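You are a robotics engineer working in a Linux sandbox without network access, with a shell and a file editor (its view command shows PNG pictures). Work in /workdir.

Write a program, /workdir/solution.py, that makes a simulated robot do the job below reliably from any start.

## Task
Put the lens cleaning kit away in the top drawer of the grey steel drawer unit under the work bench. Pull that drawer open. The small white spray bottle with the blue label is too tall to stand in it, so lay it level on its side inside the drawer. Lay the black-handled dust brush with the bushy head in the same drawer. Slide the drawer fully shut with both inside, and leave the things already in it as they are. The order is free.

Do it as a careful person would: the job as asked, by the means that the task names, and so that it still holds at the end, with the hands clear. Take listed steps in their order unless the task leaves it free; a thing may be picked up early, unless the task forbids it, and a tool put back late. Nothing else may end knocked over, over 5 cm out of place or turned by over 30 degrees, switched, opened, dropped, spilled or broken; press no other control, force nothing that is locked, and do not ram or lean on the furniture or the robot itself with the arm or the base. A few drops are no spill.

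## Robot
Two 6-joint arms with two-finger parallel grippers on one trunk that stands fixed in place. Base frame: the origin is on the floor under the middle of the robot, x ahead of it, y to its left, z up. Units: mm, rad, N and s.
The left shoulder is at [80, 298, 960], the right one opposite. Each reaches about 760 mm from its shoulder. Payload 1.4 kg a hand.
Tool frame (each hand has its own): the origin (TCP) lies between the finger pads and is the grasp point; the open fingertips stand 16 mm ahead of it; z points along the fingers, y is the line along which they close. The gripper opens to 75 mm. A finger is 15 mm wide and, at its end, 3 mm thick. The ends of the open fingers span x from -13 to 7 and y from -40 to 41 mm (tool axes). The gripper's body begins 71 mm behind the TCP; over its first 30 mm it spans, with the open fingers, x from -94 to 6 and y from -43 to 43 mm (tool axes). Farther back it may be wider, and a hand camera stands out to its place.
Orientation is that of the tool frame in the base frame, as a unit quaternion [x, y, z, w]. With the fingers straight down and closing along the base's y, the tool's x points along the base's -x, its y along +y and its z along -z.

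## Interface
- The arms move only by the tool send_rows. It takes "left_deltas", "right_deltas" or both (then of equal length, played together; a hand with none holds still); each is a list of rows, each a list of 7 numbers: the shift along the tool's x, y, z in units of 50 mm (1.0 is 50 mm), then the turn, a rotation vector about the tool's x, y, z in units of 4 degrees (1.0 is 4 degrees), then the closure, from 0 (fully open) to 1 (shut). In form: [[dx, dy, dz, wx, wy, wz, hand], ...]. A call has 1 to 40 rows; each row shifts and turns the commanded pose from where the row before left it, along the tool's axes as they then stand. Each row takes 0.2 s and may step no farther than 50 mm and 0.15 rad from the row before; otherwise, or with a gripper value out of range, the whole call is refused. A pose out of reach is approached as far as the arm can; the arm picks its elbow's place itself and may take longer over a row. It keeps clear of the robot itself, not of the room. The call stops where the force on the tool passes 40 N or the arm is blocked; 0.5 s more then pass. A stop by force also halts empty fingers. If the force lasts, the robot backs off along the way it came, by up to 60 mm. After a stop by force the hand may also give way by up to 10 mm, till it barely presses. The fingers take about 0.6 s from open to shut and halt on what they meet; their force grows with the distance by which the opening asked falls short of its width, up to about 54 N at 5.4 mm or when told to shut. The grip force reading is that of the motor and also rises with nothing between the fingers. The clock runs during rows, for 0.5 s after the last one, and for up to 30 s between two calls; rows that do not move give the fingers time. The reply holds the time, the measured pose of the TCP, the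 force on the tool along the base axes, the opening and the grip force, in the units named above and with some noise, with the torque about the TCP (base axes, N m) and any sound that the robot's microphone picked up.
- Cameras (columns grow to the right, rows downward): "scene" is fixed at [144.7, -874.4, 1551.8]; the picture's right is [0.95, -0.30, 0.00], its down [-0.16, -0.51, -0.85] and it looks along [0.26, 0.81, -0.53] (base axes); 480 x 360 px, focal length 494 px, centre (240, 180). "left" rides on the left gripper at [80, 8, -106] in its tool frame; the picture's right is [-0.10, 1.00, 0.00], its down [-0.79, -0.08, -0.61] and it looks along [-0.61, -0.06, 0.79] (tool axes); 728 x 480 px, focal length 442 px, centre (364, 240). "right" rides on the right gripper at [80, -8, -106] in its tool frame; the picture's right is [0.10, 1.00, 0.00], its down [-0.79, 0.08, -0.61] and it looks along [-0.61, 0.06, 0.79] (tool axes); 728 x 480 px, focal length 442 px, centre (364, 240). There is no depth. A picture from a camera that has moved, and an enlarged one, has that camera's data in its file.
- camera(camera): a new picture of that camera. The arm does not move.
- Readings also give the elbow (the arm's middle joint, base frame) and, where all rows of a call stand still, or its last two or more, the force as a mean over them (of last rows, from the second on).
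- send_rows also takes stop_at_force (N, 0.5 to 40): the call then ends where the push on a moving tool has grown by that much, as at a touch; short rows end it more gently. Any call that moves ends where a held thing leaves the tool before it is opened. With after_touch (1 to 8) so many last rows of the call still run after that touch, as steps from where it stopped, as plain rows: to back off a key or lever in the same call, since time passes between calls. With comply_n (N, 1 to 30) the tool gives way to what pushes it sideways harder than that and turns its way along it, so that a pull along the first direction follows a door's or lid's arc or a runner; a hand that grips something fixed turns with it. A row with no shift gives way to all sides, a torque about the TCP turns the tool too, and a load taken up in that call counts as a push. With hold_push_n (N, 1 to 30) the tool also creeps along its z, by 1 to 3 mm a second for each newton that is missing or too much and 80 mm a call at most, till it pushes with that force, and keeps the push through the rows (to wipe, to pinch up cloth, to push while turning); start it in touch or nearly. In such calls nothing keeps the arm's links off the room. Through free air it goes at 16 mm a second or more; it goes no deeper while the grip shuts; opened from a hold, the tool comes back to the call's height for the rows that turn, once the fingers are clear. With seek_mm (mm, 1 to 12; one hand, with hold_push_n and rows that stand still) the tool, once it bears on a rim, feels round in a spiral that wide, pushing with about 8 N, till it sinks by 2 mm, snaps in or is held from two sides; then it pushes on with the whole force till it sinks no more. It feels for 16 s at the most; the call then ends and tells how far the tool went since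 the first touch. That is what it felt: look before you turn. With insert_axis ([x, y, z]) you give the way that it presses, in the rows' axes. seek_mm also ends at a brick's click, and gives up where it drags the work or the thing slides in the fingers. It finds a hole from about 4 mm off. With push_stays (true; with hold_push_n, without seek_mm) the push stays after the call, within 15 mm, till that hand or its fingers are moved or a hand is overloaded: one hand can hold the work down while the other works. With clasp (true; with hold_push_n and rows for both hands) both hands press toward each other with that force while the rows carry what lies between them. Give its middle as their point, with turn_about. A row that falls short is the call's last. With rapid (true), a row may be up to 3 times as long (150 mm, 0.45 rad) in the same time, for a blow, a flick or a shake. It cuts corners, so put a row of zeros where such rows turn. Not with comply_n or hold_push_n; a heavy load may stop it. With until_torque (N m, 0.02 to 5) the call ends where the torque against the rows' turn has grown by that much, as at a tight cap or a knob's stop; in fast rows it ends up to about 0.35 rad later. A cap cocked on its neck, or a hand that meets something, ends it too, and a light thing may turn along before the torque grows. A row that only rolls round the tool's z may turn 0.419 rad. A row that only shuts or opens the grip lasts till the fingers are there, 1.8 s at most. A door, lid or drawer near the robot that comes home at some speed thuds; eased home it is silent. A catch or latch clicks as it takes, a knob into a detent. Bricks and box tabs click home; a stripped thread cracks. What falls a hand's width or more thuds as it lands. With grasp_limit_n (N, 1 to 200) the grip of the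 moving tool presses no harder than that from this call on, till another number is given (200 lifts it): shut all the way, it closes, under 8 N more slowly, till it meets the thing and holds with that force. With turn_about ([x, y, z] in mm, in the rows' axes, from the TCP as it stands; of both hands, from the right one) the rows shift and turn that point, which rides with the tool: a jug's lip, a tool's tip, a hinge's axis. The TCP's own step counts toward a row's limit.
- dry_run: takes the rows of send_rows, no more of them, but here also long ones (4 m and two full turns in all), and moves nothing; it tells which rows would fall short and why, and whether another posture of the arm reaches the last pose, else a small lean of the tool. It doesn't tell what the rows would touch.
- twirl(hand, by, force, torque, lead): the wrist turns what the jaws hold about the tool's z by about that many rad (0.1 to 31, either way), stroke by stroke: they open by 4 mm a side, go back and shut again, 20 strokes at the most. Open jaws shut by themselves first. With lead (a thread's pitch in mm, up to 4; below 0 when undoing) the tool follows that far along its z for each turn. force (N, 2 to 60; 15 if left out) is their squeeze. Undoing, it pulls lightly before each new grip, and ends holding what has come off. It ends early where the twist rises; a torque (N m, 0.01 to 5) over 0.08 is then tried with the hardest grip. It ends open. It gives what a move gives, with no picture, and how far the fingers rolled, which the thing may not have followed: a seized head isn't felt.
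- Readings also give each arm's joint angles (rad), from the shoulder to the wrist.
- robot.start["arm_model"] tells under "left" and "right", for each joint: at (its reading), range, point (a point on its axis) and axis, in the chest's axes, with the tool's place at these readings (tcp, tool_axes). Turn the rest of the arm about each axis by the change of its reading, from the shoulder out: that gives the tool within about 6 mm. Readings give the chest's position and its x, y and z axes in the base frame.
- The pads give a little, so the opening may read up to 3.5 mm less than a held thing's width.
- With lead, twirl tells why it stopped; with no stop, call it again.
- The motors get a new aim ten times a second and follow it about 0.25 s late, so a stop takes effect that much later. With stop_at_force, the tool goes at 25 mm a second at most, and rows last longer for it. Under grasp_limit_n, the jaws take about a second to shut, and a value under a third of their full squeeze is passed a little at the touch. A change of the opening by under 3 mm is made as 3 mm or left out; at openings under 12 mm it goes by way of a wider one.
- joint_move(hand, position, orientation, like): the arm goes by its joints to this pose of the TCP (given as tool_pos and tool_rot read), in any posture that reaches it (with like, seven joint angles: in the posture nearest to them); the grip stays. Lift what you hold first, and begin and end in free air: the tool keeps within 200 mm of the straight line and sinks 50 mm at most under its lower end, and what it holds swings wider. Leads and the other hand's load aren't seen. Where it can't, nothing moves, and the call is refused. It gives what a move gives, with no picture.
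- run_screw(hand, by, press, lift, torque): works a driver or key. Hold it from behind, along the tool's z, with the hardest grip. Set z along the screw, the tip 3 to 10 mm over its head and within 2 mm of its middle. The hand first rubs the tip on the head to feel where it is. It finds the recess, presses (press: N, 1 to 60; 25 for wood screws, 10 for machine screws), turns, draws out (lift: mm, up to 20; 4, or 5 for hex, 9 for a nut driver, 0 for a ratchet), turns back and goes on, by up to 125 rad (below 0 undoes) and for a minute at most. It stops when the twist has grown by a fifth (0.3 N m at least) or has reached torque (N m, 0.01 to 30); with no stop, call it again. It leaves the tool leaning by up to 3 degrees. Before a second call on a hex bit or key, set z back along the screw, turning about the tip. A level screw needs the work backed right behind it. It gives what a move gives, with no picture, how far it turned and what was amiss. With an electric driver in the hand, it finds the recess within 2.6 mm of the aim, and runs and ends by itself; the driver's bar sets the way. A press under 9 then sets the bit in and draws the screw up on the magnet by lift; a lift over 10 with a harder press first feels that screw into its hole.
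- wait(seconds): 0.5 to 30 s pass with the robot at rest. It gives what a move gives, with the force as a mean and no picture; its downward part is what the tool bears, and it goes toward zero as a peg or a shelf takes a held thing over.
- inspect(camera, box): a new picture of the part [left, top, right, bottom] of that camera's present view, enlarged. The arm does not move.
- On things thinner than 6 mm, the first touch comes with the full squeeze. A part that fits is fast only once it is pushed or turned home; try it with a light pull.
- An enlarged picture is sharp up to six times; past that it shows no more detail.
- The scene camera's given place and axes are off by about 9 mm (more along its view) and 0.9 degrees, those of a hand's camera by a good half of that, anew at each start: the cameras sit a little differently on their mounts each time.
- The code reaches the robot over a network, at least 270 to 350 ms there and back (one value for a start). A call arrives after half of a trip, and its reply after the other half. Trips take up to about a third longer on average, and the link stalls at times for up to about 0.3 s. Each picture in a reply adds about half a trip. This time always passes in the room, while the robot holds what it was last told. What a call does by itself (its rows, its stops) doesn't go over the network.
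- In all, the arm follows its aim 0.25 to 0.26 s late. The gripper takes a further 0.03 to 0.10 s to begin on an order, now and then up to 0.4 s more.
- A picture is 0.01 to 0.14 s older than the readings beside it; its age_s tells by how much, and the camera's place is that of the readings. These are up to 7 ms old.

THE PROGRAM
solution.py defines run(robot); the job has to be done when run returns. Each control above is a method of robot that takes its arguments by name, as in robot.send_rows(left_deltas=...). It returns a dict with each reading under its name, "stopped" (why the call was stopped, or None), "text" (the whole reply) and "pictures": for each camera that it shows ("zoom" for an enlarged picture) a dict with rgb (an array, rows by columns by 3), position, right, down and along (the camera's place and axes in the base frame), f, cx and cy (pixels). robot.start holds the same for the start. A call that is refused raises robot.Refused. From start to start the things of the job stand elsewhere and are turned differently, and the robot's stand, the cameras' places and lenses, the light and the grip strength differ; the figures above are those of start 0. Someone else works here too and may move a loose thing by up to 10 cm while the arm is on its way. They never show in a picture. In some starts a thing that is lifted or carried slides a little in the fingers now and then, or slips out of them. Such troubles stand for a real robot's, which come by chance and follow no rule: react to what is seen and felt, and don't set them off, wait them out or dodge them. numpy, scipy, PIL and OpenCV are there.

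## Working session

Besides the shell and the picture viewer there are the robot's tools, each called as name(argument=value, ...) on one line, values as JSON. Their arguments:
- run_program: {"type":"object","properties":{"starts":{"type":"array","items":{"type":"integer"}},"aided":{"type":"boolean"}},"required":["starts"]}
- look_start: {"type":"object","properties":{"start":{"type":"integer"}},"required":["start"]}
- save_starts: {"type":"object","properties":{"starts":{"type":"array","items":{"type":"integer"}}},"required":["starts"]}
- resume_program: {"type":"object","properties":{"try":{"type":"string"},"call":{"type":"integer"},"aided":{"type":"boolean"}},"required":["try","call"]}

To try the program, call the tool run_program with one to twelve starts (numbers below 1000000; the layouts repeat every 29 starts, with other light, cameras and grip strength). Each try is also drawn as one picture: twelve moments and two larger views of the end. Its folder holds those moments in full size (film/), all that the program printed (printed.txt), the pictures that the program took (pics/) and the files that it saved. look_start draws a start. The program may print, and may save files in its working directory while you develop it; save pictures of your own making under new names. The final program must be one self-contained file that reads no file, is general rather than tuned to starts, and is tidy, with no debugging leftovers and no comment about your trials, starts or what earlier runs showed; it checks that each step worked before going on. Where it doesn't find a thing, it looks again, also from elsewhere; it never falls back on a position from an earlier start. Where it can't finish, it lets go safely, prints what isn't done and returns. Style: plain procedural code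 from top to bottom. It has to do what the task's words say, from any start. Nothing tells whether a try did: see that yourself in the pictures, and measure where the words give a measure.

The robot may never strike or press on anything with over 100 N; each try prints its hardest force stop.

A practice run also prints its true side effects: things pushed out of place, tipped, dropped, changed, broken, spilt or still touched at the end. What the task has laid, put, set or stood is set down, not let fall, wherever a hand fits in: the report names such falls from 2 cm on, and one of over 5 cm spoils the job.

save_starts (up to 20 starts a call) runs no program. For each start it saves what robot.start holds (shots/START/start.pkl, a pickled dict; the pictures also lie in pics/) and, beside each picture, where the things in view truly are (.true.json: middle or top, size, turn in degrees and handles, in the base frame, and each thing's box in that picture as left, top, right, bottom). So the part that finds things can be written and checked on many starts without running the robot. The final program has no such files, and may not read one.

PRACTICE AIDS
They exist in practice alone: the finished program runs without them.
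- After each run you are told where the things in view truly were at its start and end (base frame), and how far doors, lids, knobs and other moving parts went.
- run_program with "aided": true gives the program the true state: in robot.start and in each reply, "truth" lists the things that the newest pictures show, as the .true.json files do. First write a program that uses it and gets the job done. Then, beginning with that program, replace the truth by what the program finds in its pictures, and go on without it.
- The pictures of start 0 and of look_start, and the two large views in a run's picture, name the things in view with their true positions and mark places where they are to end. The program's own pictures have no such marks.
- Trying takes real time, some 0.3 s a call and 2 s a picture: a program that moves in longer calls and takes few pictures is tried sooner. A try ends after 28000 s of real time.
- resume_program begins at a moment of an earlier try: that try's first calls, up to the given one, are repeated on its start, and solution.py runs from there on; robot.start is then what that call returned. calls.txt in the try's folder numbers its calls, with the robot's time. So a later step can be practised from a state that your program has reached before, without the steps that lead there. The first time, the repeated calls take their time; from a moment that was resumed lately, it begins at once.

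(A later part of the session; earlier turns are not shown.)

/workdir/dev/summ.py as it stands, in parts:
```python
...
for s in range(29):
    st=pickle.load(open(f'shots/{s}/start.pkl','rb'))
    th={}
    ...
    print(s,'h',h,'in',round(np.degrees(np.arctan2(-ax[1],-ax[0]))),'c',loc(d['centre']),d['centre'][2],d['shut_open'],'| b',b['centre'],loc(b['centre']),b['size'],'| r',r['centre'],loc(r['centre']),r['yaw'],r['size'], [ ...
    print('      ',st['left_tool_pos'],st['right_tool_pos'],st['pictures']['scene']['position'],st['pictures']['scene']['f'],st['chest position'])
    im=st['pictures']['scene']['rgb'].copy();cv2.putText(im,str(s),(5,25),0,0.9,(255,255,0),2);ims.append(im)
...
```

View /workdir/dev/scenes0.png

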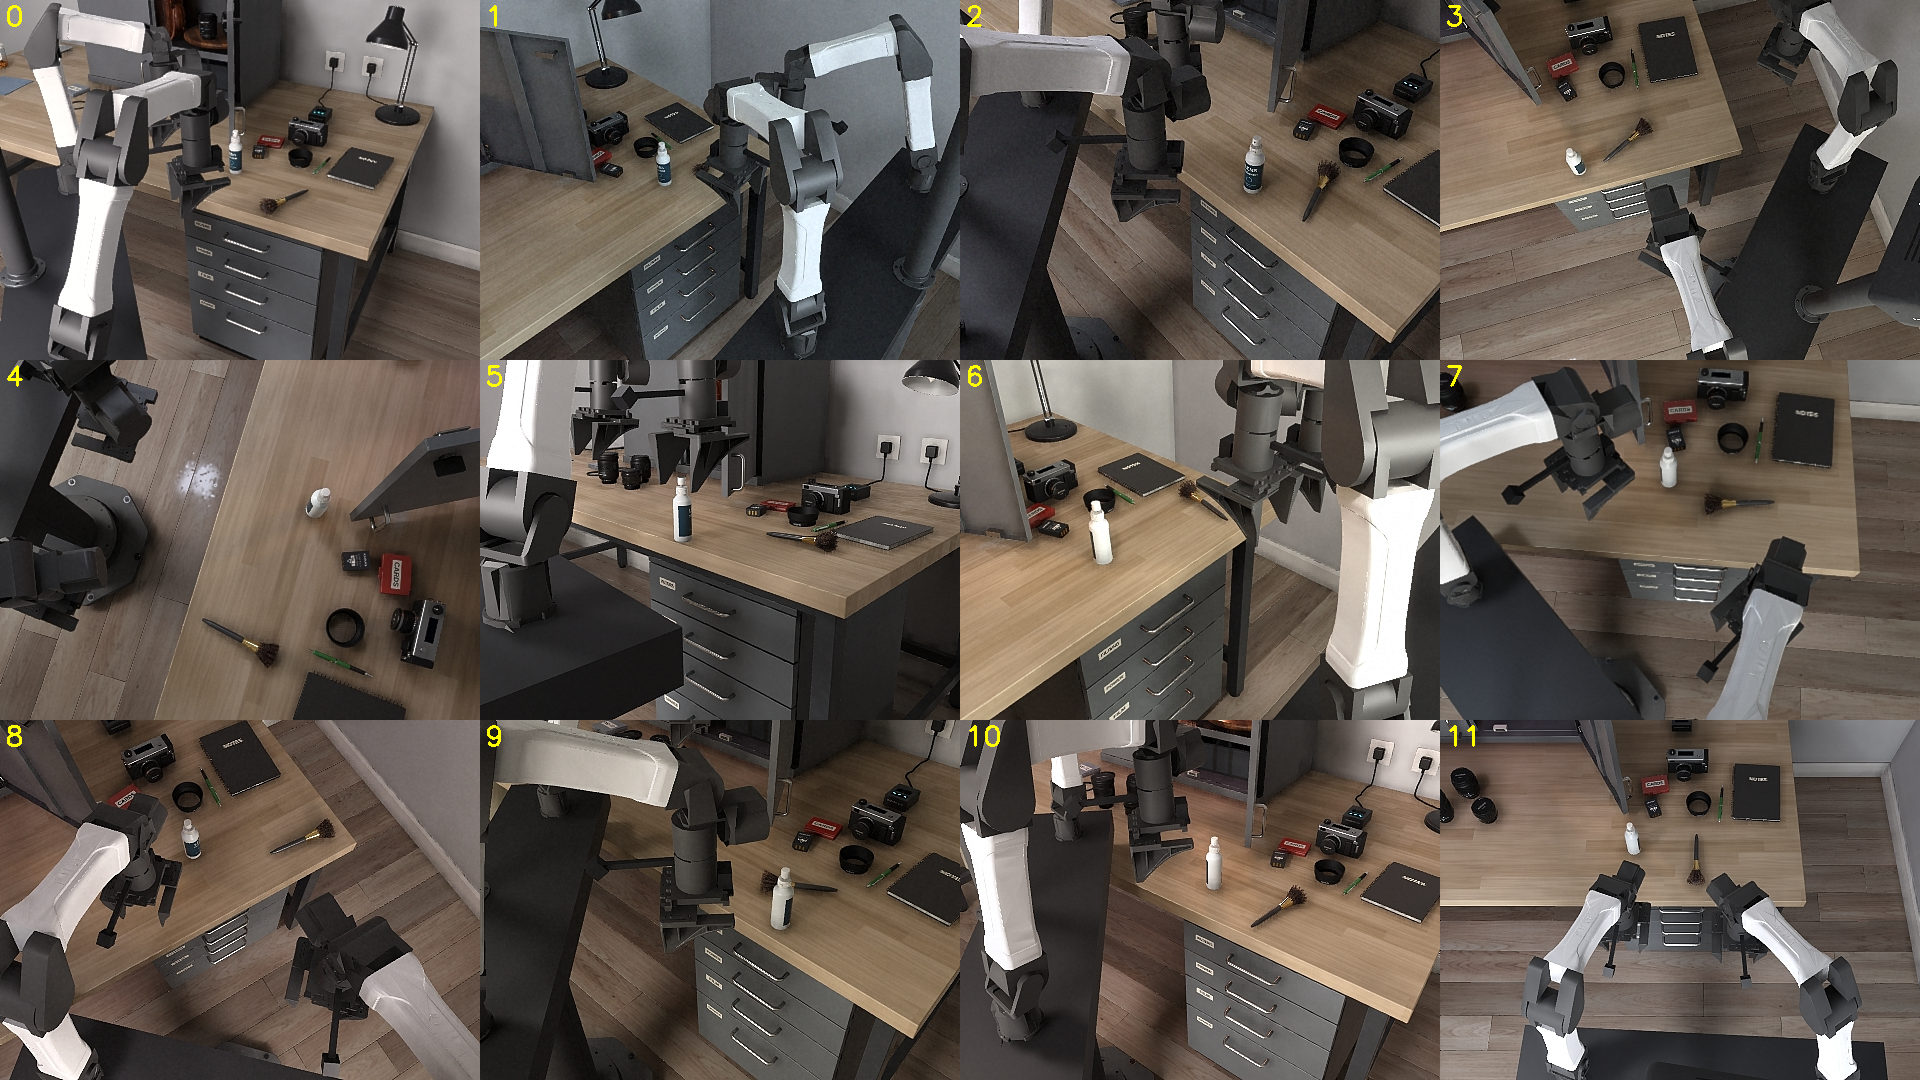

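View /workdir/dev/scenes1.png

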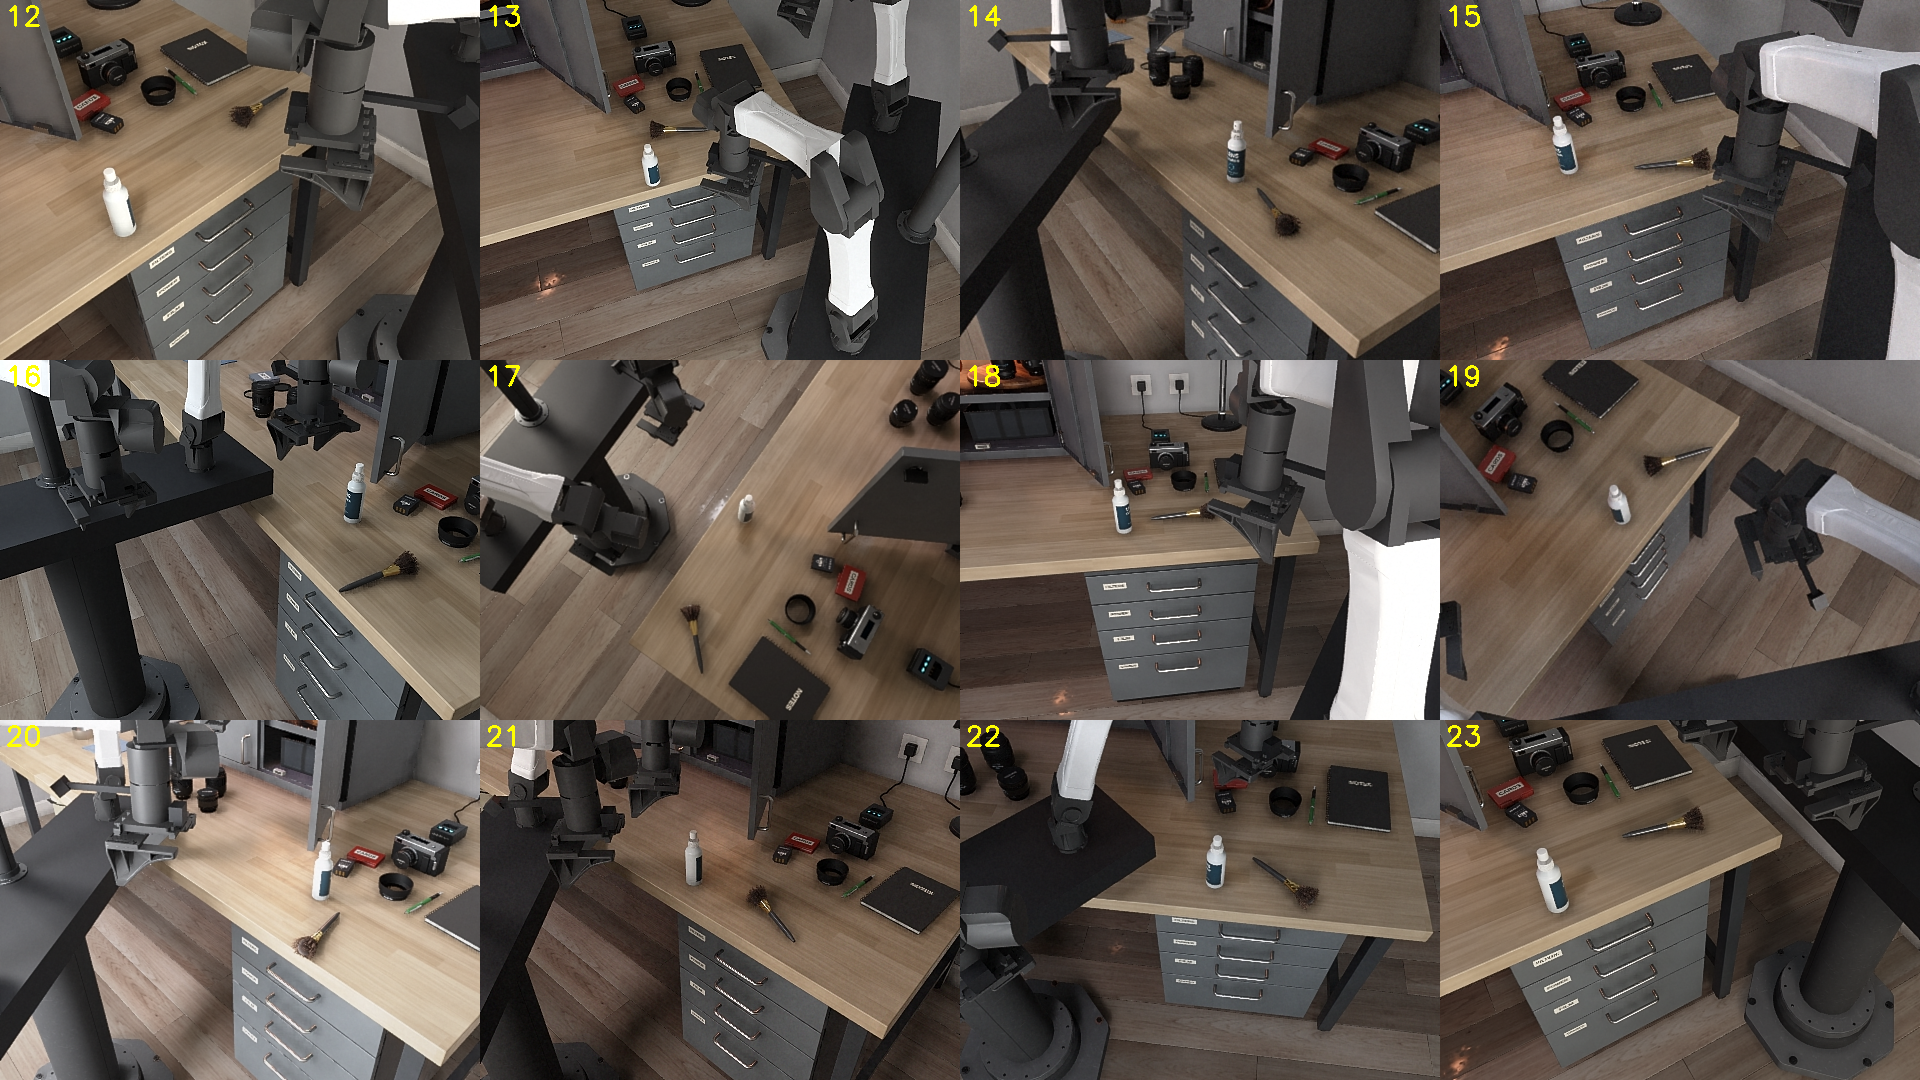

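View /workdir/dev/scenes2.png

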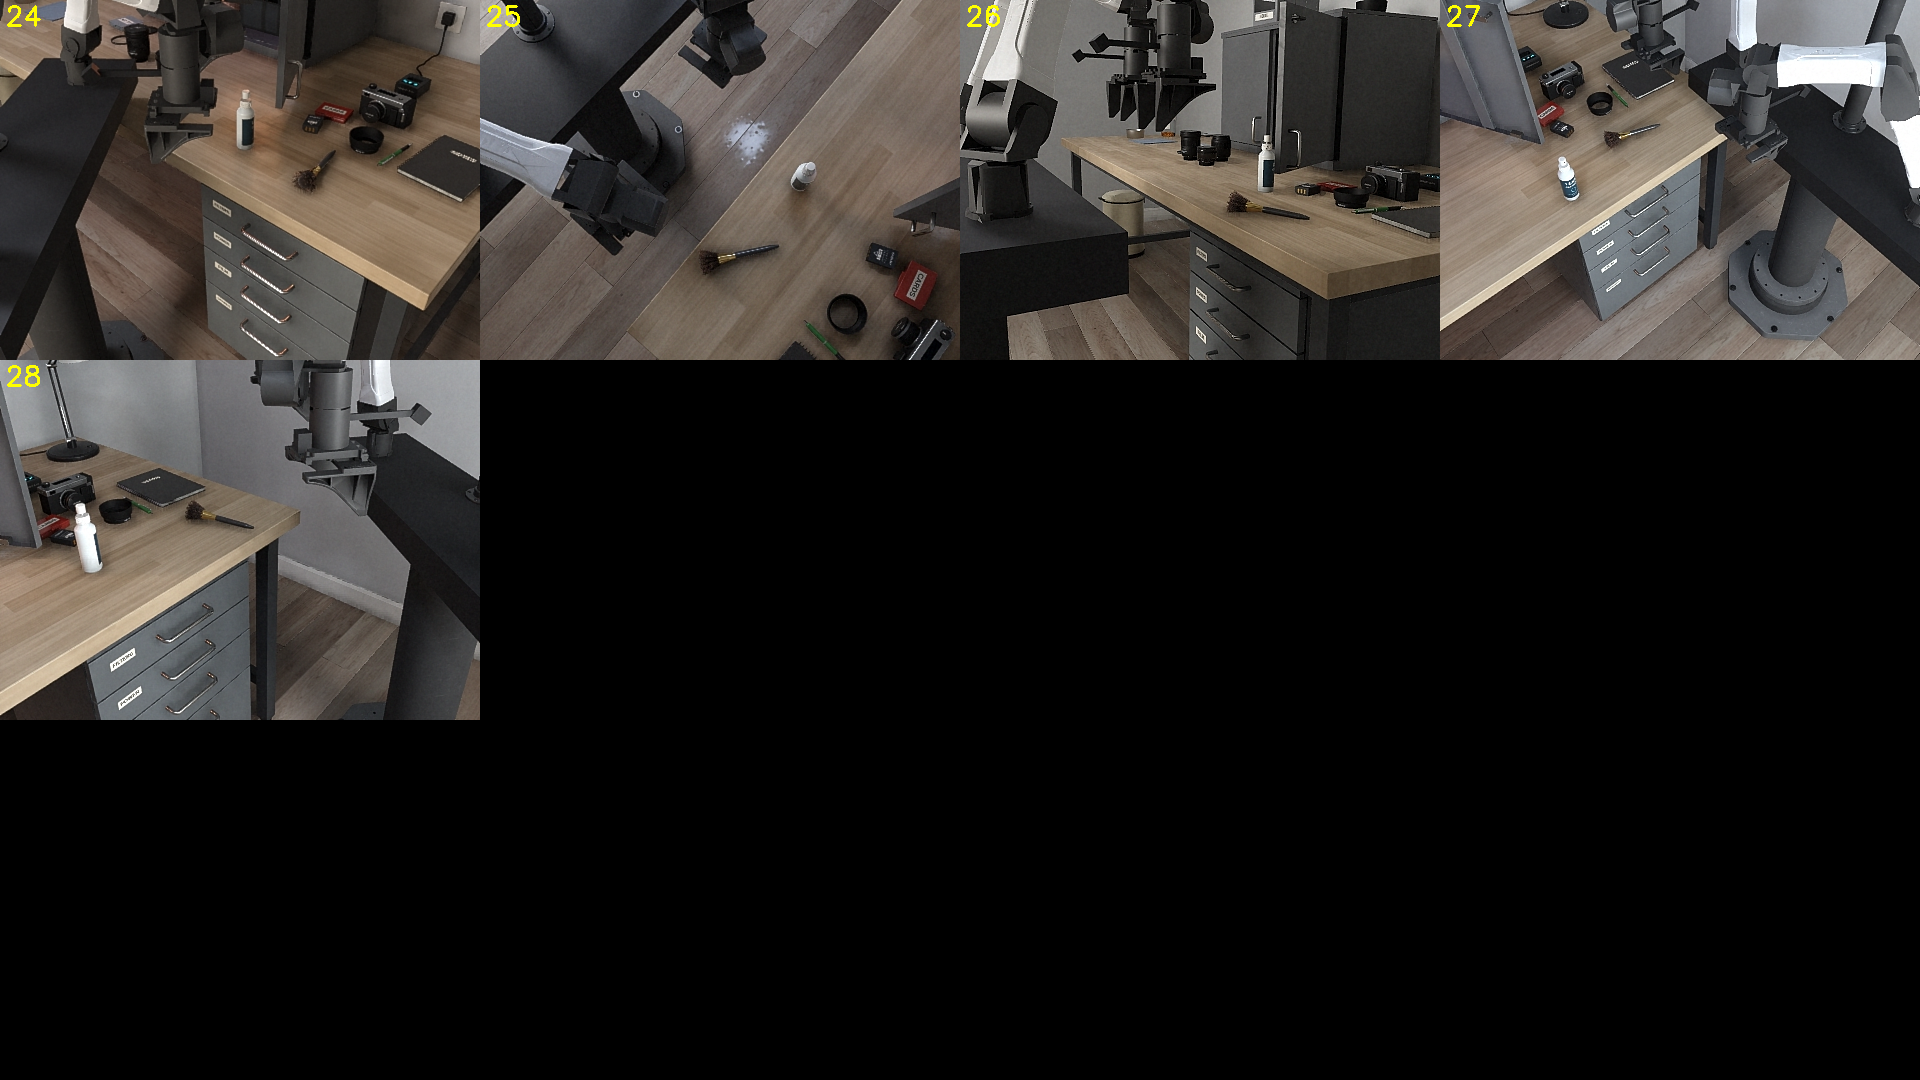

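```bash
cd /workdir; cat > dev/hands.py <<'E'
import json,pickle,numpy as np,cv2
ims=[]
for s in range(29):
    st=pickle.load(open(f'shots/{s}/start.pkl','rb'))
    for c in ('left','right'):
        im=cv2.resize(st['pictures'][c]['rgb'],(364,240),interpolation=cv2.INTER_AREA);cv2.putText(im,f'{s}{c[0]}',(5,25),0,0.9,(255,255,0),2);ims.append(im)
        print(s,c,st['pictures'][c]['f'],st['pictures'][c]['rgb'].shape,end=' ')
    print()
ims+= [ims[0]*0]*2
for k in range(0,60,30):
    sub=ims[k:k+30]
    cv2.imwrite(f'dev/hands{k//30}.png',np.vstack([np.hstack(sub[i:i+6]) for i in range(0,30,6)])[...,::-1])
E
python3 dev/hands.py | head -12; cat shots/22/pics/000_scene.true.json; cat shots/8/pics/000_scene.true.json
```

```text
0 left 441.5 (480, 728, 3) 0 right 441.5 (480, 728, 3) 
1 left 441.5 (480, 728, 3) 1 right 441.5 (480, 728, 3) 
2 left 441.5 (480, 728, 3) 2 right 441.5 (480, 728, 3) 
3 left 441.5 (480, 728, 3) 3 right 441.5 (480, 728, 3) 
4 left 441.5 (480, 728, 3) 4 right 441.5 (480, 728, 3) 
5 left 441.5 (480, 728, 3) 5 right 441.5 (480, 728, 3) 
6 left 441.5 (480, 728, 3) 6 right 441.5 (480, 728, 3) 
7 left 441.5 (480, 728, 3) 7 right 441.5 (480, 728, 3) 
8 left 441.5 (480, 728, 3) 8 right 441.5 (480, 728, 3) 
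9 left 441.5 (480, 728, 3) 9 right 441.5 (480, 728, 3) 
10 left 441.5 (480, 728, 3) 10 right 441.5 (480, 728, 3) 
11 left 441.5 (480, 728, 3) 11 right 441.5 (480, 728, 3) 
{"time_s": 0.0, "things": [{"name": "top drawer", "centre": [230.0, 693.0, 560.0], "handles": [[371.0, 534.0, 595.0]], "moves": "slides", "axis": [0.66, -0.75, 0.0], "now": 0.0, "shut_open": [0.0, 380.0], "box": [195, 194, 388, 230]}, {"name": "lens cleaner spray", "centre": [267.0, 510.0, 801.0], "size": [40.0, 40.0, 122.0], "yaw": -39.0, "tilt": 0, "foot_top_z": [740.0, 862.0], "box": [246, 122, 266, 168]}, {"name": "dust brush", "centre": [365.0, 621.0, 756.0], "size": [173.0, 31.0, 31.0], "yaw": 1.0, "tilt": 0, "foot_top_z": [740.0, 771.0], "box": [292, 137, 359, 190]}, {"name": "lens cleaner pump head", "centre": [267.0, 510.0, 875.0], "handles": [[267.0, 510.0, 883.0]], "moves": "slides", "axis": [0.0, 0.0, -1.0], "now": -0.0, "shut_open": [0.0, 5.0], "box": [253, 115, 262, 126]}, {"name": "camera battery", "centre": [111.0, 692.0, 750.0], "size": [39.0, 20.0, 56.0], "yaw": 62.0, "tilt": 90, "foot_top_z": [740.0, 760.0], "box": [255, 71, 276, 94]}, {"name": "small lens hood", "centre": [213.0, 795.0, 757.0], "size": [80.0, 80.0, 35.0], "yaw": 52.0, "tilt": 0, "foot_top_z": [740.0, 775.0], "box": [309, 67, 342, 97]}, {"name": "red card case lid", "centre": [56.0, 761.0, 754.0], "handles": [[82.0, 741.0, 754.0]], "moves": "turns", "axis": [-0.62, -0.78, 0.0], "pivot": [31.0, 781.0, 753.0], "now": -0.0, "shut_open": [0.0, 125.0], "box": [253, 49, 288, 68]}, {"name": "red card case", "centre": [56.0, 761.0, 746.0], "size": [85.0, 62.0, 12.0], "yaw": 52.0, "tilt": 0, "foot_top_z": [740.0, 752.0], "box": [253, 57, 287, 69]}, {"name": "camera lens cap", "centre": [113.0, 836.0, 772.0], "size": [46.0, 46.0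, 8.0], "yaw": 42.0, "tilt": 90, "foot_top_z": [749.0, 795.0], "box": [299, 44, 317, 58]}, {"name": "right cupboard door", "centre": [-91.0, 678.0, 990.0], "handles": [[54.0, 662.0, 842.0]], "moves": "turns", "axis": [0.0, 0.0, 1.0], "pivot": [-253.0, 733.0, 780.0], "now": 118.0, "shut_open": [0.0, 128.0], "box": [184, 0, 244, 82]}, {"name": "pen", "centre": [258.0, 854.0, 745.0], "size": [142.0, 12.0, 10.0], "yaw": 126.0, "tilt": 0, "foot_top_z": [740.0, 750.0], "box": [348, 66, 356, 106]}, {"name": "compact camera", "centre": [87.0, 870.0, 775.0], "size": [123.0, 74.0, 70.0], "yaw": 42.0, "tilt": 0, "foot_top_z": [740.0, 810.0], "box": [313, 20, 335, 53]}, {"name": "camera battery door", "centre": [130.0, 927.0, 777.0], "handles": [[145.0, 908.0, 775.0]], "moves": "turns", "axis": [0.0, 0.0, 1.0], "pivot": [109.0, 939.0, 775.0], "now": 0.0, "shut_open": [0.0, 120.0], "box": [331, 21, 341, 53]}, {"name": "gear log book", "centre": [315.0, 959.0, 746.0], "size": [155.0, 210.0, 13.0], "yaw": 38.0, "tilt": 0, "foot_top_z": [740.0, 753.0], "box": [365, 45, 431, 113]}]}{"time_s": 0.0, "things": [{"name": "top drawer", "centre": [651.0, 284.0, 560.0], "handles": [[497.0, 137.0, 595.0]], "moves": "slides", "axis": [-0.72, -0.69, 0.0], "now": 0.0, "shut_open": [0.0, 380.0], "box": [204, 187, 251, 215]}, {"name": "lens cleaner spray", "centre": [611.0, 254.0, 801.0], "size": [40.0, 40.0, 122.0], "yaw": -1.0, "tilt": 0, "foot_top_z": [740.0, 862.0], "box": [181, 104, 201, 139]}, {"name": "dust brush", "centre": [702.0, -6.0, 756.0], "size": [173.0, 31.0, 31.0], "yaw": -53.0, "tilt": 0, "foot_top_z": [740.0, 771.0], "box": [270, 99, 336, 134]}, {"name": "lens cleaner pump head", "centre": [611.0, 254.0, 875.0], "handles": [[611.0, 254.0, 883.0]], "moves": "slides", "axis": [0.0, 0.0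, -1.0], "now": -0.0, "shut_open": [0.0, 5.0], "box": [184, 99, 192, 109]}, {"name": "camera battery", "centre": [647.0, 403.0, 750.0], "size": [39.0, 20.0, 56.0], "yaw": -26.0, "tilt": 90, "foot_top_z": [740.0, 760.0]}, {"name": "cupboard wing latch", "centre": [587.0, 470.0, 1172.0], "handles": [[600.0, 463.0, 1172.0]], "moves": "turns", "axis": [-0.95, 0.32, 0.0], "pivot": [583.0, 469.0, 1172.0], "now": 90.0, "shut_open": [0.0, 90.0], "box": [6, 0, 36, 13]}, {"name": "right cupboard door", "centre": [626.0, 604.0, 990.0], "handles": [[614.0, 458.0, 842.0]], "moves": "turns", "axis": [0.0, 0.0, 1.0], "pivot": [675.0, 768.0, 780.0], "now": 118.0, "shut_open": [0.0, 128.0], "box": [0, 0, 103, 109]}, {"name": "small lens hood", "centre": [753.0, 304.0, 757.0], "size": [80.0, 80.0, 35.0], "yaw": -36.0, "tilt": 0, "foot_top_z": [740.0, 775.0], "box": [172, 62, 203, 93]}, {"name": "red card case lid", "centre": [714.0, 460.0, 754.0], "handles": [[694.0, 433.0, 754.0]], "moves": "turns", "axis": [-0.8, 0.59, 0.0], "pivot": [733.0, 486.0, 753.0], "now": -0.0, "shut_open": [0.0, 125.0], "box": [107, 64, 142, 90]}]}
```

View /workdir/dev/hands0.png

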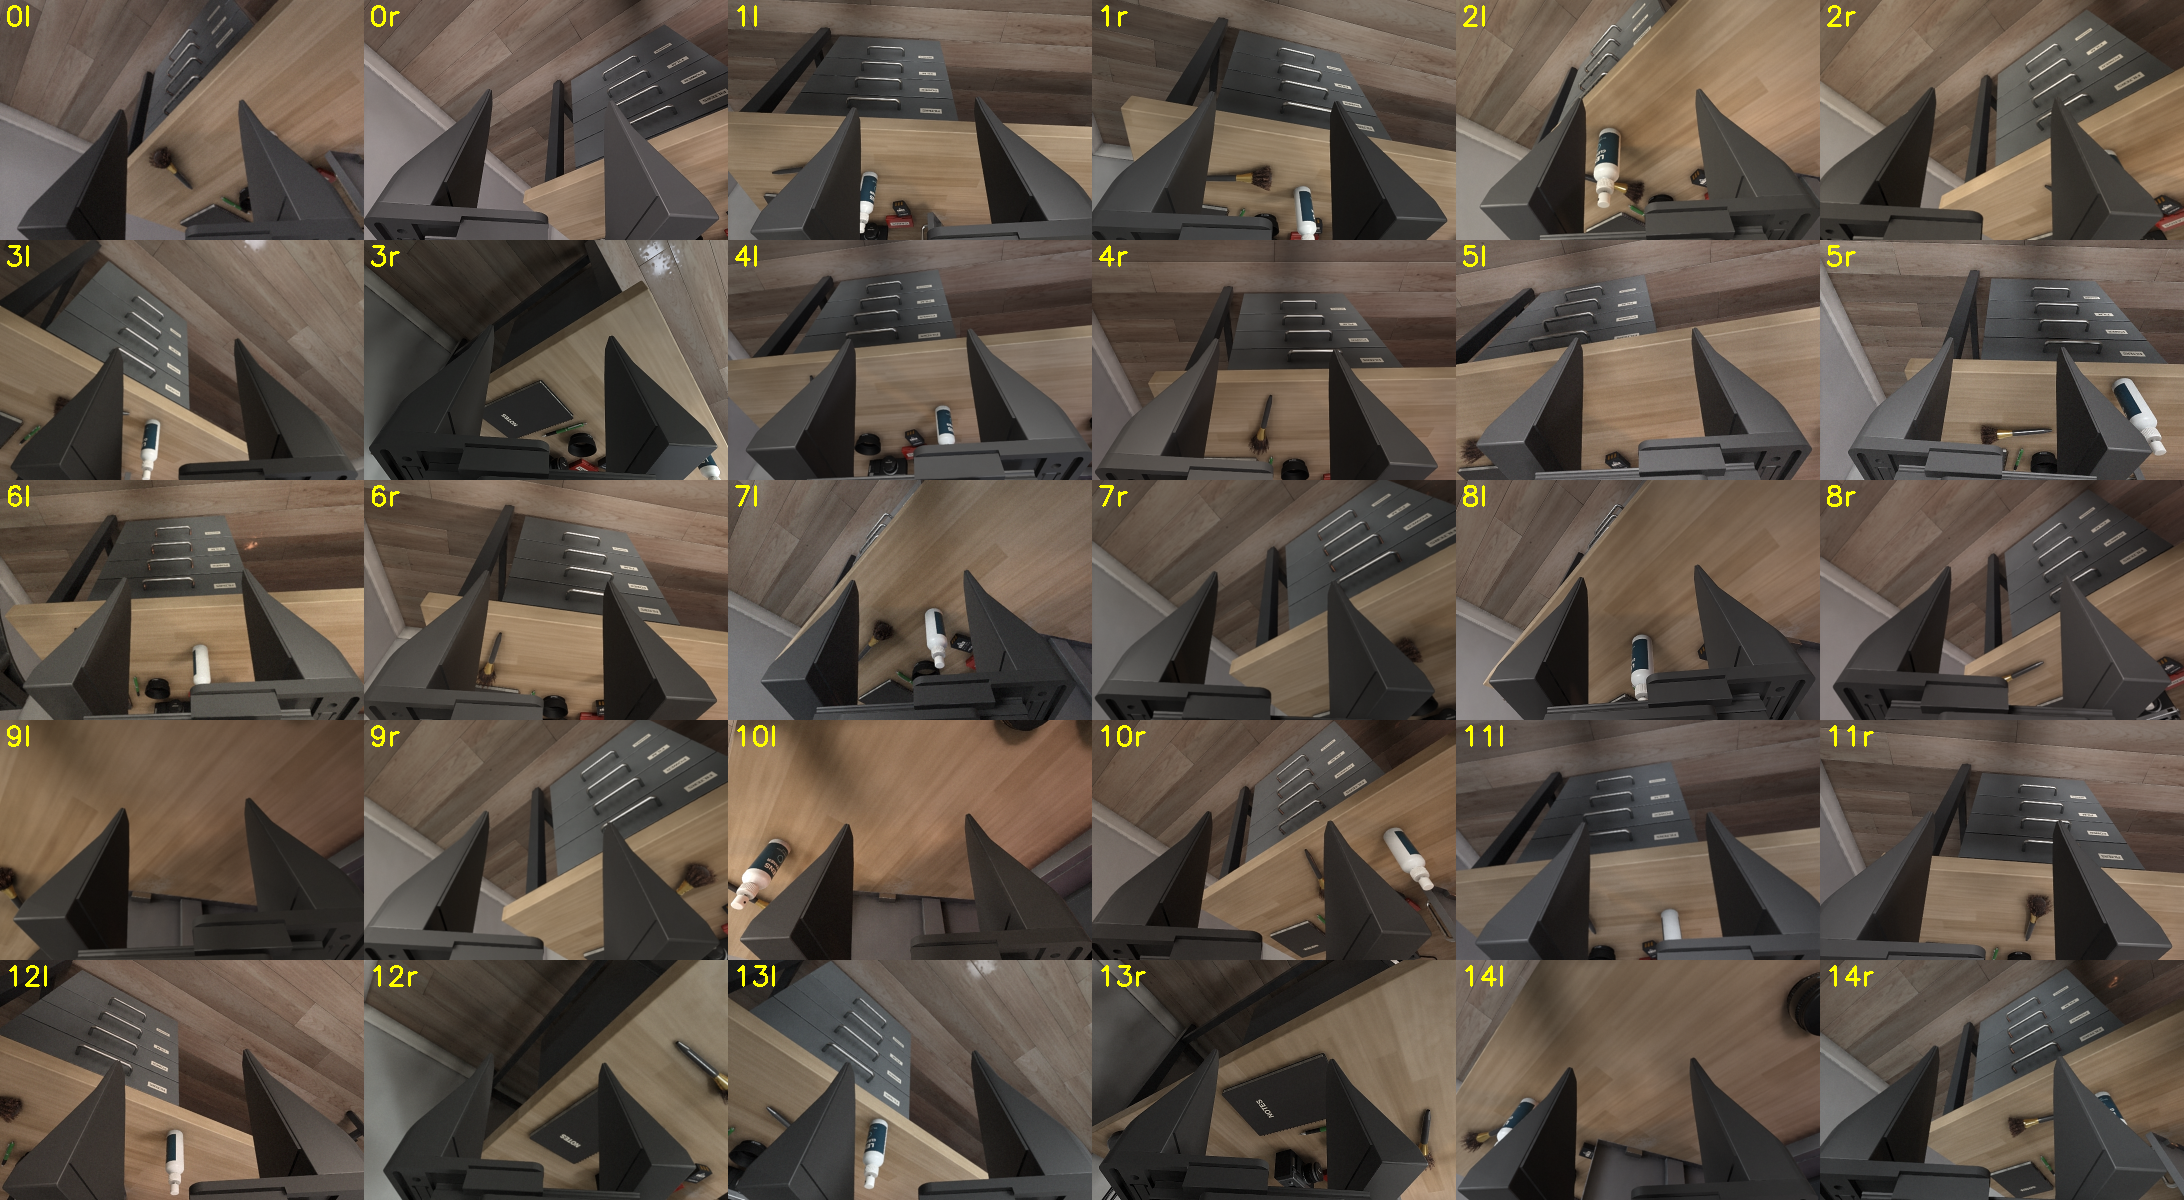

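```bash
cd /workdir; cat > dev/summ2.py <<'E'
import json,pickle,numpy as np,cv2,collections
D=collections.defaultdict(list)
for s in range(29):
    th={}
    for c in ('scene','left','right'):
        for t in json.load(open(f'shots/{s}/pics/000_{c}.true.json'))['things']: th.setdefault(t['name'],t)
    d=th['top drawer']
    h=np.array(d['handles'][0]);ax=np.array(d['centre'])-h;ax[2]=0;ax/=np.linalg.norm(ax);lat=np.array([-ax[1],ax[0],0])
    loc=lambda p:np.round([(np.array(p)-h)@ax,(np.array(p)-h)@lat,p[2]]).astype(int).tolist()
    for k,t in th.items():
        if k in('top drawer','lens cleaner spray','dust brush','lens cleaner pump head'):continue
        D[k].append((loc(t['centre']),loc(t['pivot']) if 'pivot' in t else t.get('size'),t.get('now'),[loc(x) for x in t.get('handles',[])]))
    print(s,'robot in bench frame',loc([0,0,0]),'L',loc([60,300,960]),'R',loc([60,-300,960]), 'heading',round(np.degrees(np.arctan2(ax[1],ax[0]))))
for k,v in D.items():
    print(k)
    for x in v[:4]:print('   ',x)
E
python3 dev/summ2.py
```

```text
0 robot in bench frame [-530, 180, 0] L [-276, 351, 960] R [-699, -75, 960] heading 45
1 robot in bench frame [-541, -83, 0] L [-511, 221, 960] R [-452, -376, 960] heading -6
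2 robot in bench frame [-443, 318, 0] L [-197, 501, 960] R [-598, 55, 960] heading 42
3 robot in bench frame [-461, -348, 0] L [-638, -98, 960] R [-202, -511, 960] heading -47
4 robot in bench frame [-541, 24, 0] L [-470, 322, 960] R [-493, -278, 960] heading 2
5 robot in bench frame [-555, 23, 0] L [-470, 317, 960] R [-521, -281, 960] heading 5
6 robot in bench frame [-574, -71, 0] L [-517, 229, 960] R [-512, -371, 960] heading -1
7 robot in bench frame [-418, 297, 0] L [-170, 476, 960] R [-578, 36, 960] heading 43
8 robot in bench frame [-454, 244, 0] L [-204, 420, 960] R [-618, -14, 960] heading 44
9 robot in bench frame [-381, 344, 0] L [-124, 511, 960] R [-553, 91, 960] heading 46
10 robot in bench frame [-338, 359, 0] L [-75, 515, 960] R [-521, 113, 960] heading 48
11 robot in bench frame [-582, -49, 0] L [-509, 248, 960] R [-534, -352, 960] heading 2
12 robot in bench frame [-403, -339, 0] L [-554, -73, 960] R [-162, -527, 960] heading -41
13 robot in bench frame [-380, -365, 0] L [-579, -133, 960] R [-107, -503, 960] heading -52
14 robot in bench frame [-400, 284, 0] L [-156, 469, 960] R [-554, 20, 960] heading 42
15 robot in bench frame [-484, -292, 0] L [-650, -34, 960] R [-233, -466, 960] heading -44
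16 robot in bench frame [-435, 373, 0] L [-134, 323, 960] R [-733, 303, 960] heading 88
17 robot in bench frame [-534, -19, 0] L [-494, 284, 960] R [-454, -315, 960] heading -4
18 robot in bench frame [-460, -382, 0] L [-657, -148, 960] R [-188, -523, 960] heading -51
19 robot in bench frame [-498, 283, 0] L [-250, 461, 960] R [-659, 23, 960] heading 43
20 robot in bench frame [-371, 417, 0] L [-98, 555, 960] R [-570, 184, 960] heading 52
21 robot in bench frame [-419, 385, 0] L [-154, 538, 960] R [-605, 142, 960] heading 49
22 robot in bench frame [-153, 632, 0] L [31, 388, 960] R [-418, 786, 960] heading 132
23 robot in bench frame [-169, -549, 0] L [-464, -469, 960] R [135, -509, 960] heading -86
24 robot in bench frame [-340, 366, 0] L [-75, 518, 960] R [-526, 123, 960] heading 49
25 robot in bench frame [-536, -9, 0] L [-471, 290, 960] R [-482, -310, 960] heading 1
26 robot in bench frame [-516, -12, 0] L [-466, 290, 960] R [-446, -310, 960] heading -2
27 robot in bench frame [-294, -409, 0] L [-588, -323, 960] R [10, -374, 960] heading -85
28 robot in bench frame [-392, -407, 0] L [-584, -169, 960] R [-123, -554, 960] heading -50
camera battery
    ([291, 89, 750], [39.0, 20.0, 56.0], None, [])
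    ([292, 89, 750], [39.0, 20.0, 56.0], None, [])
    ([292, 89, 750], [39.0, 20.0, 56.0], None, [])
    ([292, 90, 750], [39.0, 20.0, 56.0], None, [])
right cupboard door
    ([414, 250, 990], [563, 335, 780], 118.0, [[306, 152, 842]])
    ([416, 249, 990], [564, 334, 780], 118.0, [[306, 151, 842]])
    ([415, 250, 990], [563, 335, 780], 118.0, [[306, 152, 842]])
    ([415, 249, 990], [563, 334, 780], 118.0, [[306, 151, 842]])
cupboard wing latch
    ([295, 179, 1172], [291, 181, 1172], 90.0, [[300, 165, 1172]])
    ([293, 179, 1172], [289, 181, 1172], 90.0, [[298, 165, 1172]])
small lens hood
    ([300, -56, 757], [80.0, 80.0, 35.0], None, [])
    ([300, -55, 757], [80.0, 80.0, 35.0], None, [])
    ([300, -55, 757], [80.0, 80.0, 35.0], None, [])
    ([300, -55, 757], [80.0, 80.0, 35.0], None, [])
red card case lid
    ([380, 84, 754], [412, 89, 753], -0.0, [[347, 78, 754]])
    ([379, 85, 754], [410, 91, 753], -0.0, [[347, 79, 754]])
    ([379, 86, 754], [410, 92, 753], -0.0, [[347, 80, 754]])
reportage lens front cap
    ([357, 680, 829], [60.0, 60.0, 8.0], None, [])
    ([358, 679, 829], [60.0, 60.0, 8.0], None, [])
    ([354, 681, 829], [60.0, 60.0, 8.0], None, [])
    ([358, 680, 829], [60.0, 60.0, 8.0], None, [])
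wide-angle lens front cap
    ([267, 748, 841], [74.0, 74.0, 8.0], None, [])
    ([268, 748, 841], [74.0, 74.0, 8.0], None, [])
    ([264, 748, 841], [74.0, 74.0, 8.0], None, [])
ultra-wide lens front cap
    ([265, 610, 799], [64.0, 64.0, 8.0], None, [])
    ([262, 611, 799], [64.0, 64.0, 8.0], None, [])
    ([263, 610, 799], [64.0, 64.0, 8.0], None, [])
    ([265, 610, 799], [64.0, 64.0, 8.0], None, [])
ultra-wide lens focus ring
    ([265, 610, 787], [265, 610, 787], 0.0, [[265, 610, 787]])
    ([262, 611, 787], [262, 611, 787], 0.0, [[262, 611, 787]])
    ([263, 610, 787], [263, 610, 787], 0.0, [[263, 610, 787]])
    ([265, 610, 787], [265, 610, 787], 0.0, [[265, 610, 787]])
ultra-wide lens
    ([265, 610, 771], [67.0, 67.0, 52.0], None, [])
    ([262, 611, 771], [67.0, 67.0, 52.0], None, [])
    ([263, 610, 771], [67.0, 67.0, 52.0], None, [])
    ([265, 610, 771], [67.0, 67.0, 52.0], None, [])
reportage lens focus ring
    ([358, 679, 799], [358, 679, 799], 0.0, [[358, 679, 799]])
    ([354, 681, 799], [354, 681, 799], 0.0, [[354, 681, 799]])
    ([358, 680, 799], [358, 680, 799], 0.0, [[358, 680, 799]])
reportage lens
    ([358, 679, 786], [72.0, 72.0, 82.0], None, [])
    ([354, 681, 786], [72.0, 72.0, 82.0], None, [])
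    ([358, 680, 786], [72.0, 72.0, 82.0], None, [])
wide-angle lens focus ring
    ([268, 748, 804], [268, 748, 804], 0.0, [[268, 748, 804]])
    ([264, 748, 804], [264, 748, 804], 0.0, [[264, 748, 804]])
    ([268, 748, 804], [268, 748, 804], 0.0, [[268, 748, 804]])
wide-angle lens
    ([268, 748, 792], [78.0, 78.0, 94.0], None, [])
    ([264, 748, 792], [78.0, 78.0, 94.0], None, [])
    ([268, 748, 792], [78.0, 78.0, 94.0], None, [])
rear lens cap
    ([268, 748, 747], [53.0, 52.0, 14.0], None, [])
    ([262, 611, 747], [53.0, 52.0, 14.0], None, [])
    ([263, 610, 747], [53.0, 52.0, 14.0], None, [])
    ([265, 610, 747], [53.0, 52.0, 14.0], None, [])
gear log book
    ([355, -240, 746], [155.0, 210.0, 13.0], None, [])
    ([355, -241, 746], [155.0, 210.0, 13.0], None, [])
    ([355, -240, 746], [155.0, 210.0, 13.0], None, [])
    ([355, -240, 746], [155.0, 210.0, 13.0], None, [])
pen
    ([315, -128, 745], [142.0, 12.0, 10.0], None, [])
    ([315, -128, 745], [142.0, 12.0, 10.0], None, [])
    ([314, -128, 745], [142.0, 12.0, 10.0], None, [])
    ([315, -128, 745], [142.0, 12.0, 10.0], None, [])
ultra-wide lens aperture ring
    ([262, 611, 760], [262, 611, 760], 0.0, [[262, 611, 760]])
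    ([263, 610, 760], [263, 610, 760], 0.0, [[263, 610, 760]])
    ([265, 610, 760], [265, 610, 760], 0.0, [[265, 610, 760]])
red card case
    ([379, 85, 746], [85.0, 62.0, 12.0], None, [])
    ([379, 86, 746], [85.0, 62.0, 12.0], None, [])
camera lens cap
    ([397, -7, 772], [46.0, 46.0, 8.0], None, [])
    ([397, -7, 772], [46.0, 46.0, 8.0], None, [])
    ([397, -8, 772], [46.0, 46.0, 8.0], None, [])
compact camera
    ([440, -10, 775], [123.0, 74.0, 70.0], None, [])
camera battery door
    ([454, -80, 777], [477, -73, 775], 0.0, [[430, -79, 775]])
    ([454, -80, 777], [477, -72, 775], 0.0, [[430, -79, 775]])
```

```bash
cd /workdir; cat > dev/armgeo.py <<'E'
import pickle,numpy as np
from scipy.spatial.transform import Rotation as Ro
np.set_printoptions(precision=2,suppress=True,linewidth=200)
for s in (0,1,3,22):
  st=pickle.load(open(f'shots/{s}/start.pkl','rb'))
  for h in ('left','right'):
    m=st['arm_model'][h]
    P=np.array(m['point']);A=np.array(m['axis']);q=np.array(m['at']);tcp=np.array(m['tcp']);Ax=np.array(m['tool_axes'])
    tgt=np.array([0,0,0,np.pi/2,0,np.pi/2,0])
    for j in (0,1,3,4,5,6):
        R=Ro.from_rotvec(A[j]/np.linalg.norm(A[j])*(tgt[j]-q[j])).as_matrix();p=P[j].copy()
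        P[j:]=(P[j:]-p)@R.T+p;A[j:]=A[j:]@R.T;tcp=R@(tcp-p)+p;Ax=Ax@R.T
    print(s,h,P[[0,1,3,4,5,6]].ravel(),tcp);
    if s==0: print(A,Ax)
for s in range(29):
  st=pickle.load(open(f'shots/{s}/start.pkl','rb'))
  out=[]
  for h in ('left','right'):
    R=Ro.from_quat(st[h+'_tool_rot']).as_matrix();p=st['pictures'][h]
    out+=[R.T@(p['position']-st[h+'_tool_pos']),R.T@p['along'],R.T@p['right']]
  if s<12: print(s,*out)
E
python3 dev/armgeo.py
```

```text
0 left [ 60.   300.   -40.9   79.96 300.02   0.    79.97 300.   263.97 325.01 299.98 323.97 398.94 300.06 363.5  434.31 300.03 323.96] [565.33 299.99 279.98]
[[ 0.  0. -1.]
 [-0.  1.  0.]
 [ 0.  0.  0.]
 [-0.  1. -0.]
 [-0.  1. -0.]
 [-0. -0.  1.]
 [-1.  0. -0.]] [[ 0.  0. -1.]
 [ 0.  1.  0.]
 [ 1. -0.  0.]]
0 right [  60.   -300.    -40.9    79.98 -299.96    0.     79.97 -299.99  264.01  324.95 -299.93  324.07  399.01 -300.01  363.64  434.26 -300.05  324.09] [ 565.33 -300.    280.08]
[[ 0.  0.  1.]
 [-0.  1.  0.]
 [ 0.  0.  0.]
 [-0.  1.  0.]
 [-0.  1. -0.]
 [ 0.  0. -1.]
 [ 1.  0.  0.]] [[ 0.  0. -1.]
 [-0.  1.  0.]
 [ 1.  0.  0.]]
1 left [ 60.   300.   -40.9   79.95 299.97   0.    80.04 299.96 264.06 325.01 300.01 324.04 399.05 300.   363.47 434.31 300.   323.99] [565.34 299.97 280.07]
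1 right [  60.   -300.    -40.9    80.03 -300.      0.     80.02 -300.02  263.94  325.   -299.95  323.97  399.   -299.95  363.48  434.3  -300.04  323.98] [ 565.27 -299.98  279.98]
3 left [ 60.   300.   -40.9   79.95 299.97   0.    80.02 299.99 263.99 324.99 300.02 324.03 398.99 299.98 363.49 434.29 300.02 324.02] [565.24 299.95 280.07]
3 right [  60.   -300.    -40.9    80.   -299.94    0.     79.98 -299.96  264.    325.05 -299.95  323.99  399.03 -300.01  363.43  434.36 -300.01  323.95] [ 565.37 -299.94  279.98]
22 left [ 60.   300.   -40.9   80.04 299.99   0.    79.97 299.98 263.99 325.   299.89 323.95 399.01 300.   363.49 434.31 300.01 323.98] [565.24 299.95 279.95]
22 right [  60.   -300.    -40.9    80.01 -300.03    0.     79.95 -299.99  264.02  324.99 -299.96  323.98  399.03 -299.98  363.49  434.29 -300.    324.02] [ 565.32 -300.06  280.  ]
0 [  79.44    7.26 -106.17] [-0.61 -0.06  0.79] [-0.1  1.  -0. ] [  80.53   -6.54 -106.74] [-0.61  0.06  0.79] [0.1 1.  0. ]
1 [  79.5     7.29 -106.4 ] [-0.61 -0.06  0.79] [-0.1  1.   0. ] [  80.19   -6.5  -106.96] [-0.61  0.06  0.79] [0.1 1.  0. ]
2 [  79.69    7.38 -106.28] [-0.61 -0.06  0.79] [-0.1  1.  -0. ] [  80.1    -6.64 -106.86] [-0.61  0.06  0.79] [ 0.1  1.  -0. ]
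3 [  79.66    7.44 -106.34] [-0.61 -0.06  0.79] [-0.1  1.   0. ] [  80.28   -6.65 -106.98] [-0.61  0.06  0.79] [0.1 1.  0. ]
4 [  79.4     7.02 -105.98] [-0.61 -0.06  0.79] [-0.1  1.   0. ] [  80.31   -6.54 -107.  ] [-0.61  0.06  0.79] [0.1 1.  0. ]
5 [  79.33    7.45 -106.31] [-0.61 -0.06  0.79] [-0.1  1.   0. ] [  78.22   -6.47 -104.53] [-0.61  0.06  0.79] [ 0.1  1.  -0. ]
6 [  79.43    7.19 -106.3 ] [-0.61 -0.06  0.79] [-0.1  1.   0. ] [  80.29   -6.75 -106.81] [-0.61  0.06  0.79] [ 0.1  1.  -0. ]
7 [  79.39    7.38 -106.5 ] [-0.61 -0.06  0.79] [-0.1  1.   0. ] [  80.5    -6.49 -106.62] [-0.61  0.06  0.79] [ 0.1  1.  -0. ]
8 [  79.54    7.51 -106.38] [-0.61 -0.06  0.79] [-0.1  1.   0. ] [  80.46   -6.74 -106.92] [-0.61  0.06  0.79] [ 0.1  1.  -0. ]
9 [  81.27    7.44 -105.12] [-0.61 -0.06  0.79] [-0.1  1.   0. ] [  80.41   -6.65 -106.6 ] [-0.61  0.06  0.79] [0.1 1.  0. ]
10 [  79.49    7.81 -106.54] [-0.61 -0.06  0.79] [-0.1  1.   0. ] [  80.33   -6.8  -106.78] [-0.61  0.06  0.79] [ 0.1  1.  -0. ]
11 [  79.58    7.58 -106.34] [-0.61 -0.06  0.79] [-0.1  1.   0. ] [  80.23   -6.78 -106.9 ] [-0.61  0.06  0.79] [ 0.1  1.  -0. ]
```

```bash
cd /workdir; cat > dev/util.py <<'E'
import json,pickle,numpy as np,cv2,glob,os
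from scipy.spatial.transform import Rotation as Ro
np.set_printoptions(precision=1,suppress=True,linewidth=200)
def start(s): return pickle.load(open(f'/workdir/shots/{s}/start.pkl','rb'))
def truth(s):
    th={}
    for c in ('scene','left','right'):
        for t in json.load(open(f'/workdir/shots/{s}/pics/000_{c}.true.json'))['things']: th.setdefault(t['name'],t)
    return th
def benchT(th):
    d=th['top drawer'];h=np.array(d['handles'][0]);ax=np.array(d['centre'])-h;ax[2]=0;ax/=np.linalg.norm(ax)
    T=np.eye(4);T[:3,0]=ax;T[:3,1]=[-ax[1],ax[0],0];T[:2,3]=(h+ax*d['now'])[:2];return T
def proj(p,X):
    X=np.atleast_2d(np.array(X,float))-p['position']
    z=X@p['along'];return np.stack([p['cx']+p['f']*(X@p['right'])/z,p['cy']+p['f']*(X@p['down'])/z],-1)
def ray(p,uv):
    return np.array(p['along'])+(uv[0]-p['cx'])/p['f']*np.array(p['right'])+(uv[1]-p['cy'])/p['f']*np.array(p['down'])
def onz(p,uv,z):
    r=ray(p,uv);return p['position']+r*(z-p['position'][2])/r[2]
def boxedges(lo,hi):
    c=np.array([[x,y,z] for x in(lo[0],hi[0]) for y in (lo[1],hi[1]) for z in (lo[2],hi[2])],float)
    return [(c[i],c[j]) for i in range(8) for j in range(i) if bin(i^j).count('1')==1]
def draw(im,p,segs,k=1,T=np.eye(4),col=(0,255,0)):
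    for a,b in segs:
        X=np.linspace(a,b,30)@T[:3,:3].T+T[:3,3];X=X[(X-p['position'])@p['along']>30]
        if len(X)>1: cv2.polylines(im,[np.clip((proj(p,X)*k-0.5)*16,-1e6,1e6).astype(np.int32)],False,col,1,cv2.LINE_AA,4)
def big(p,k,g=1): return cv2.resize((255*(p['rgb']/255.)**g).astype(np.uint8),None,fx=k,fy=k,interpolation=cv2.INTER_CUBIC)
def save(n,ims,cols=None):
    if isinstance(ims,list):
        cols=cols or len(ims);ims=list(ims)
        while len(ims)%cols: ims.append(ims[0]*0)
        ims=np.vstack([np.hstack(ims[i:i+cols]) for i in range(0,len(ims),cols)])
    cv2.imwrite('/workdir/dev/'+n+'.png',ims[...,::-1])
def loadpic(f):
    p={k:(np.array(v) if isinstance(v,list) else v) for k,v in json.load(open(f[:-4]+'.json')).items()};p['rgb']=cv2.imread(f)[...,::-1].copy();return p
E
cat > dev/t1.py <<'E'
from util import *
ims=[]
for s in (16,3,26,23):
    p=start(s)['pictures']['scene'];im=big(p,1.6,0.6);T=benchT(truth(s))
    draw(im,p,boxedges((-100,-420,813),(160,420,893)),1.6)
    draw(im,p,[((0,0,0),(0,0,800)),((0,-70,400),(0,70,400)),((-70,0,400),(70,0,400))],1.6,col=(255,0,0))
    draw(im,p,boxedges((-45,-370,700),(750,1400,740))+boxedges((30,-200,50),(450,200,640))+[((0,-70,595),(0,70,595))],1.6,T,(255,255,0))
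    ims.append(im)
save('a',ims,2)
E
cd dev; python3 t1.py
```

```text
(no output)
```

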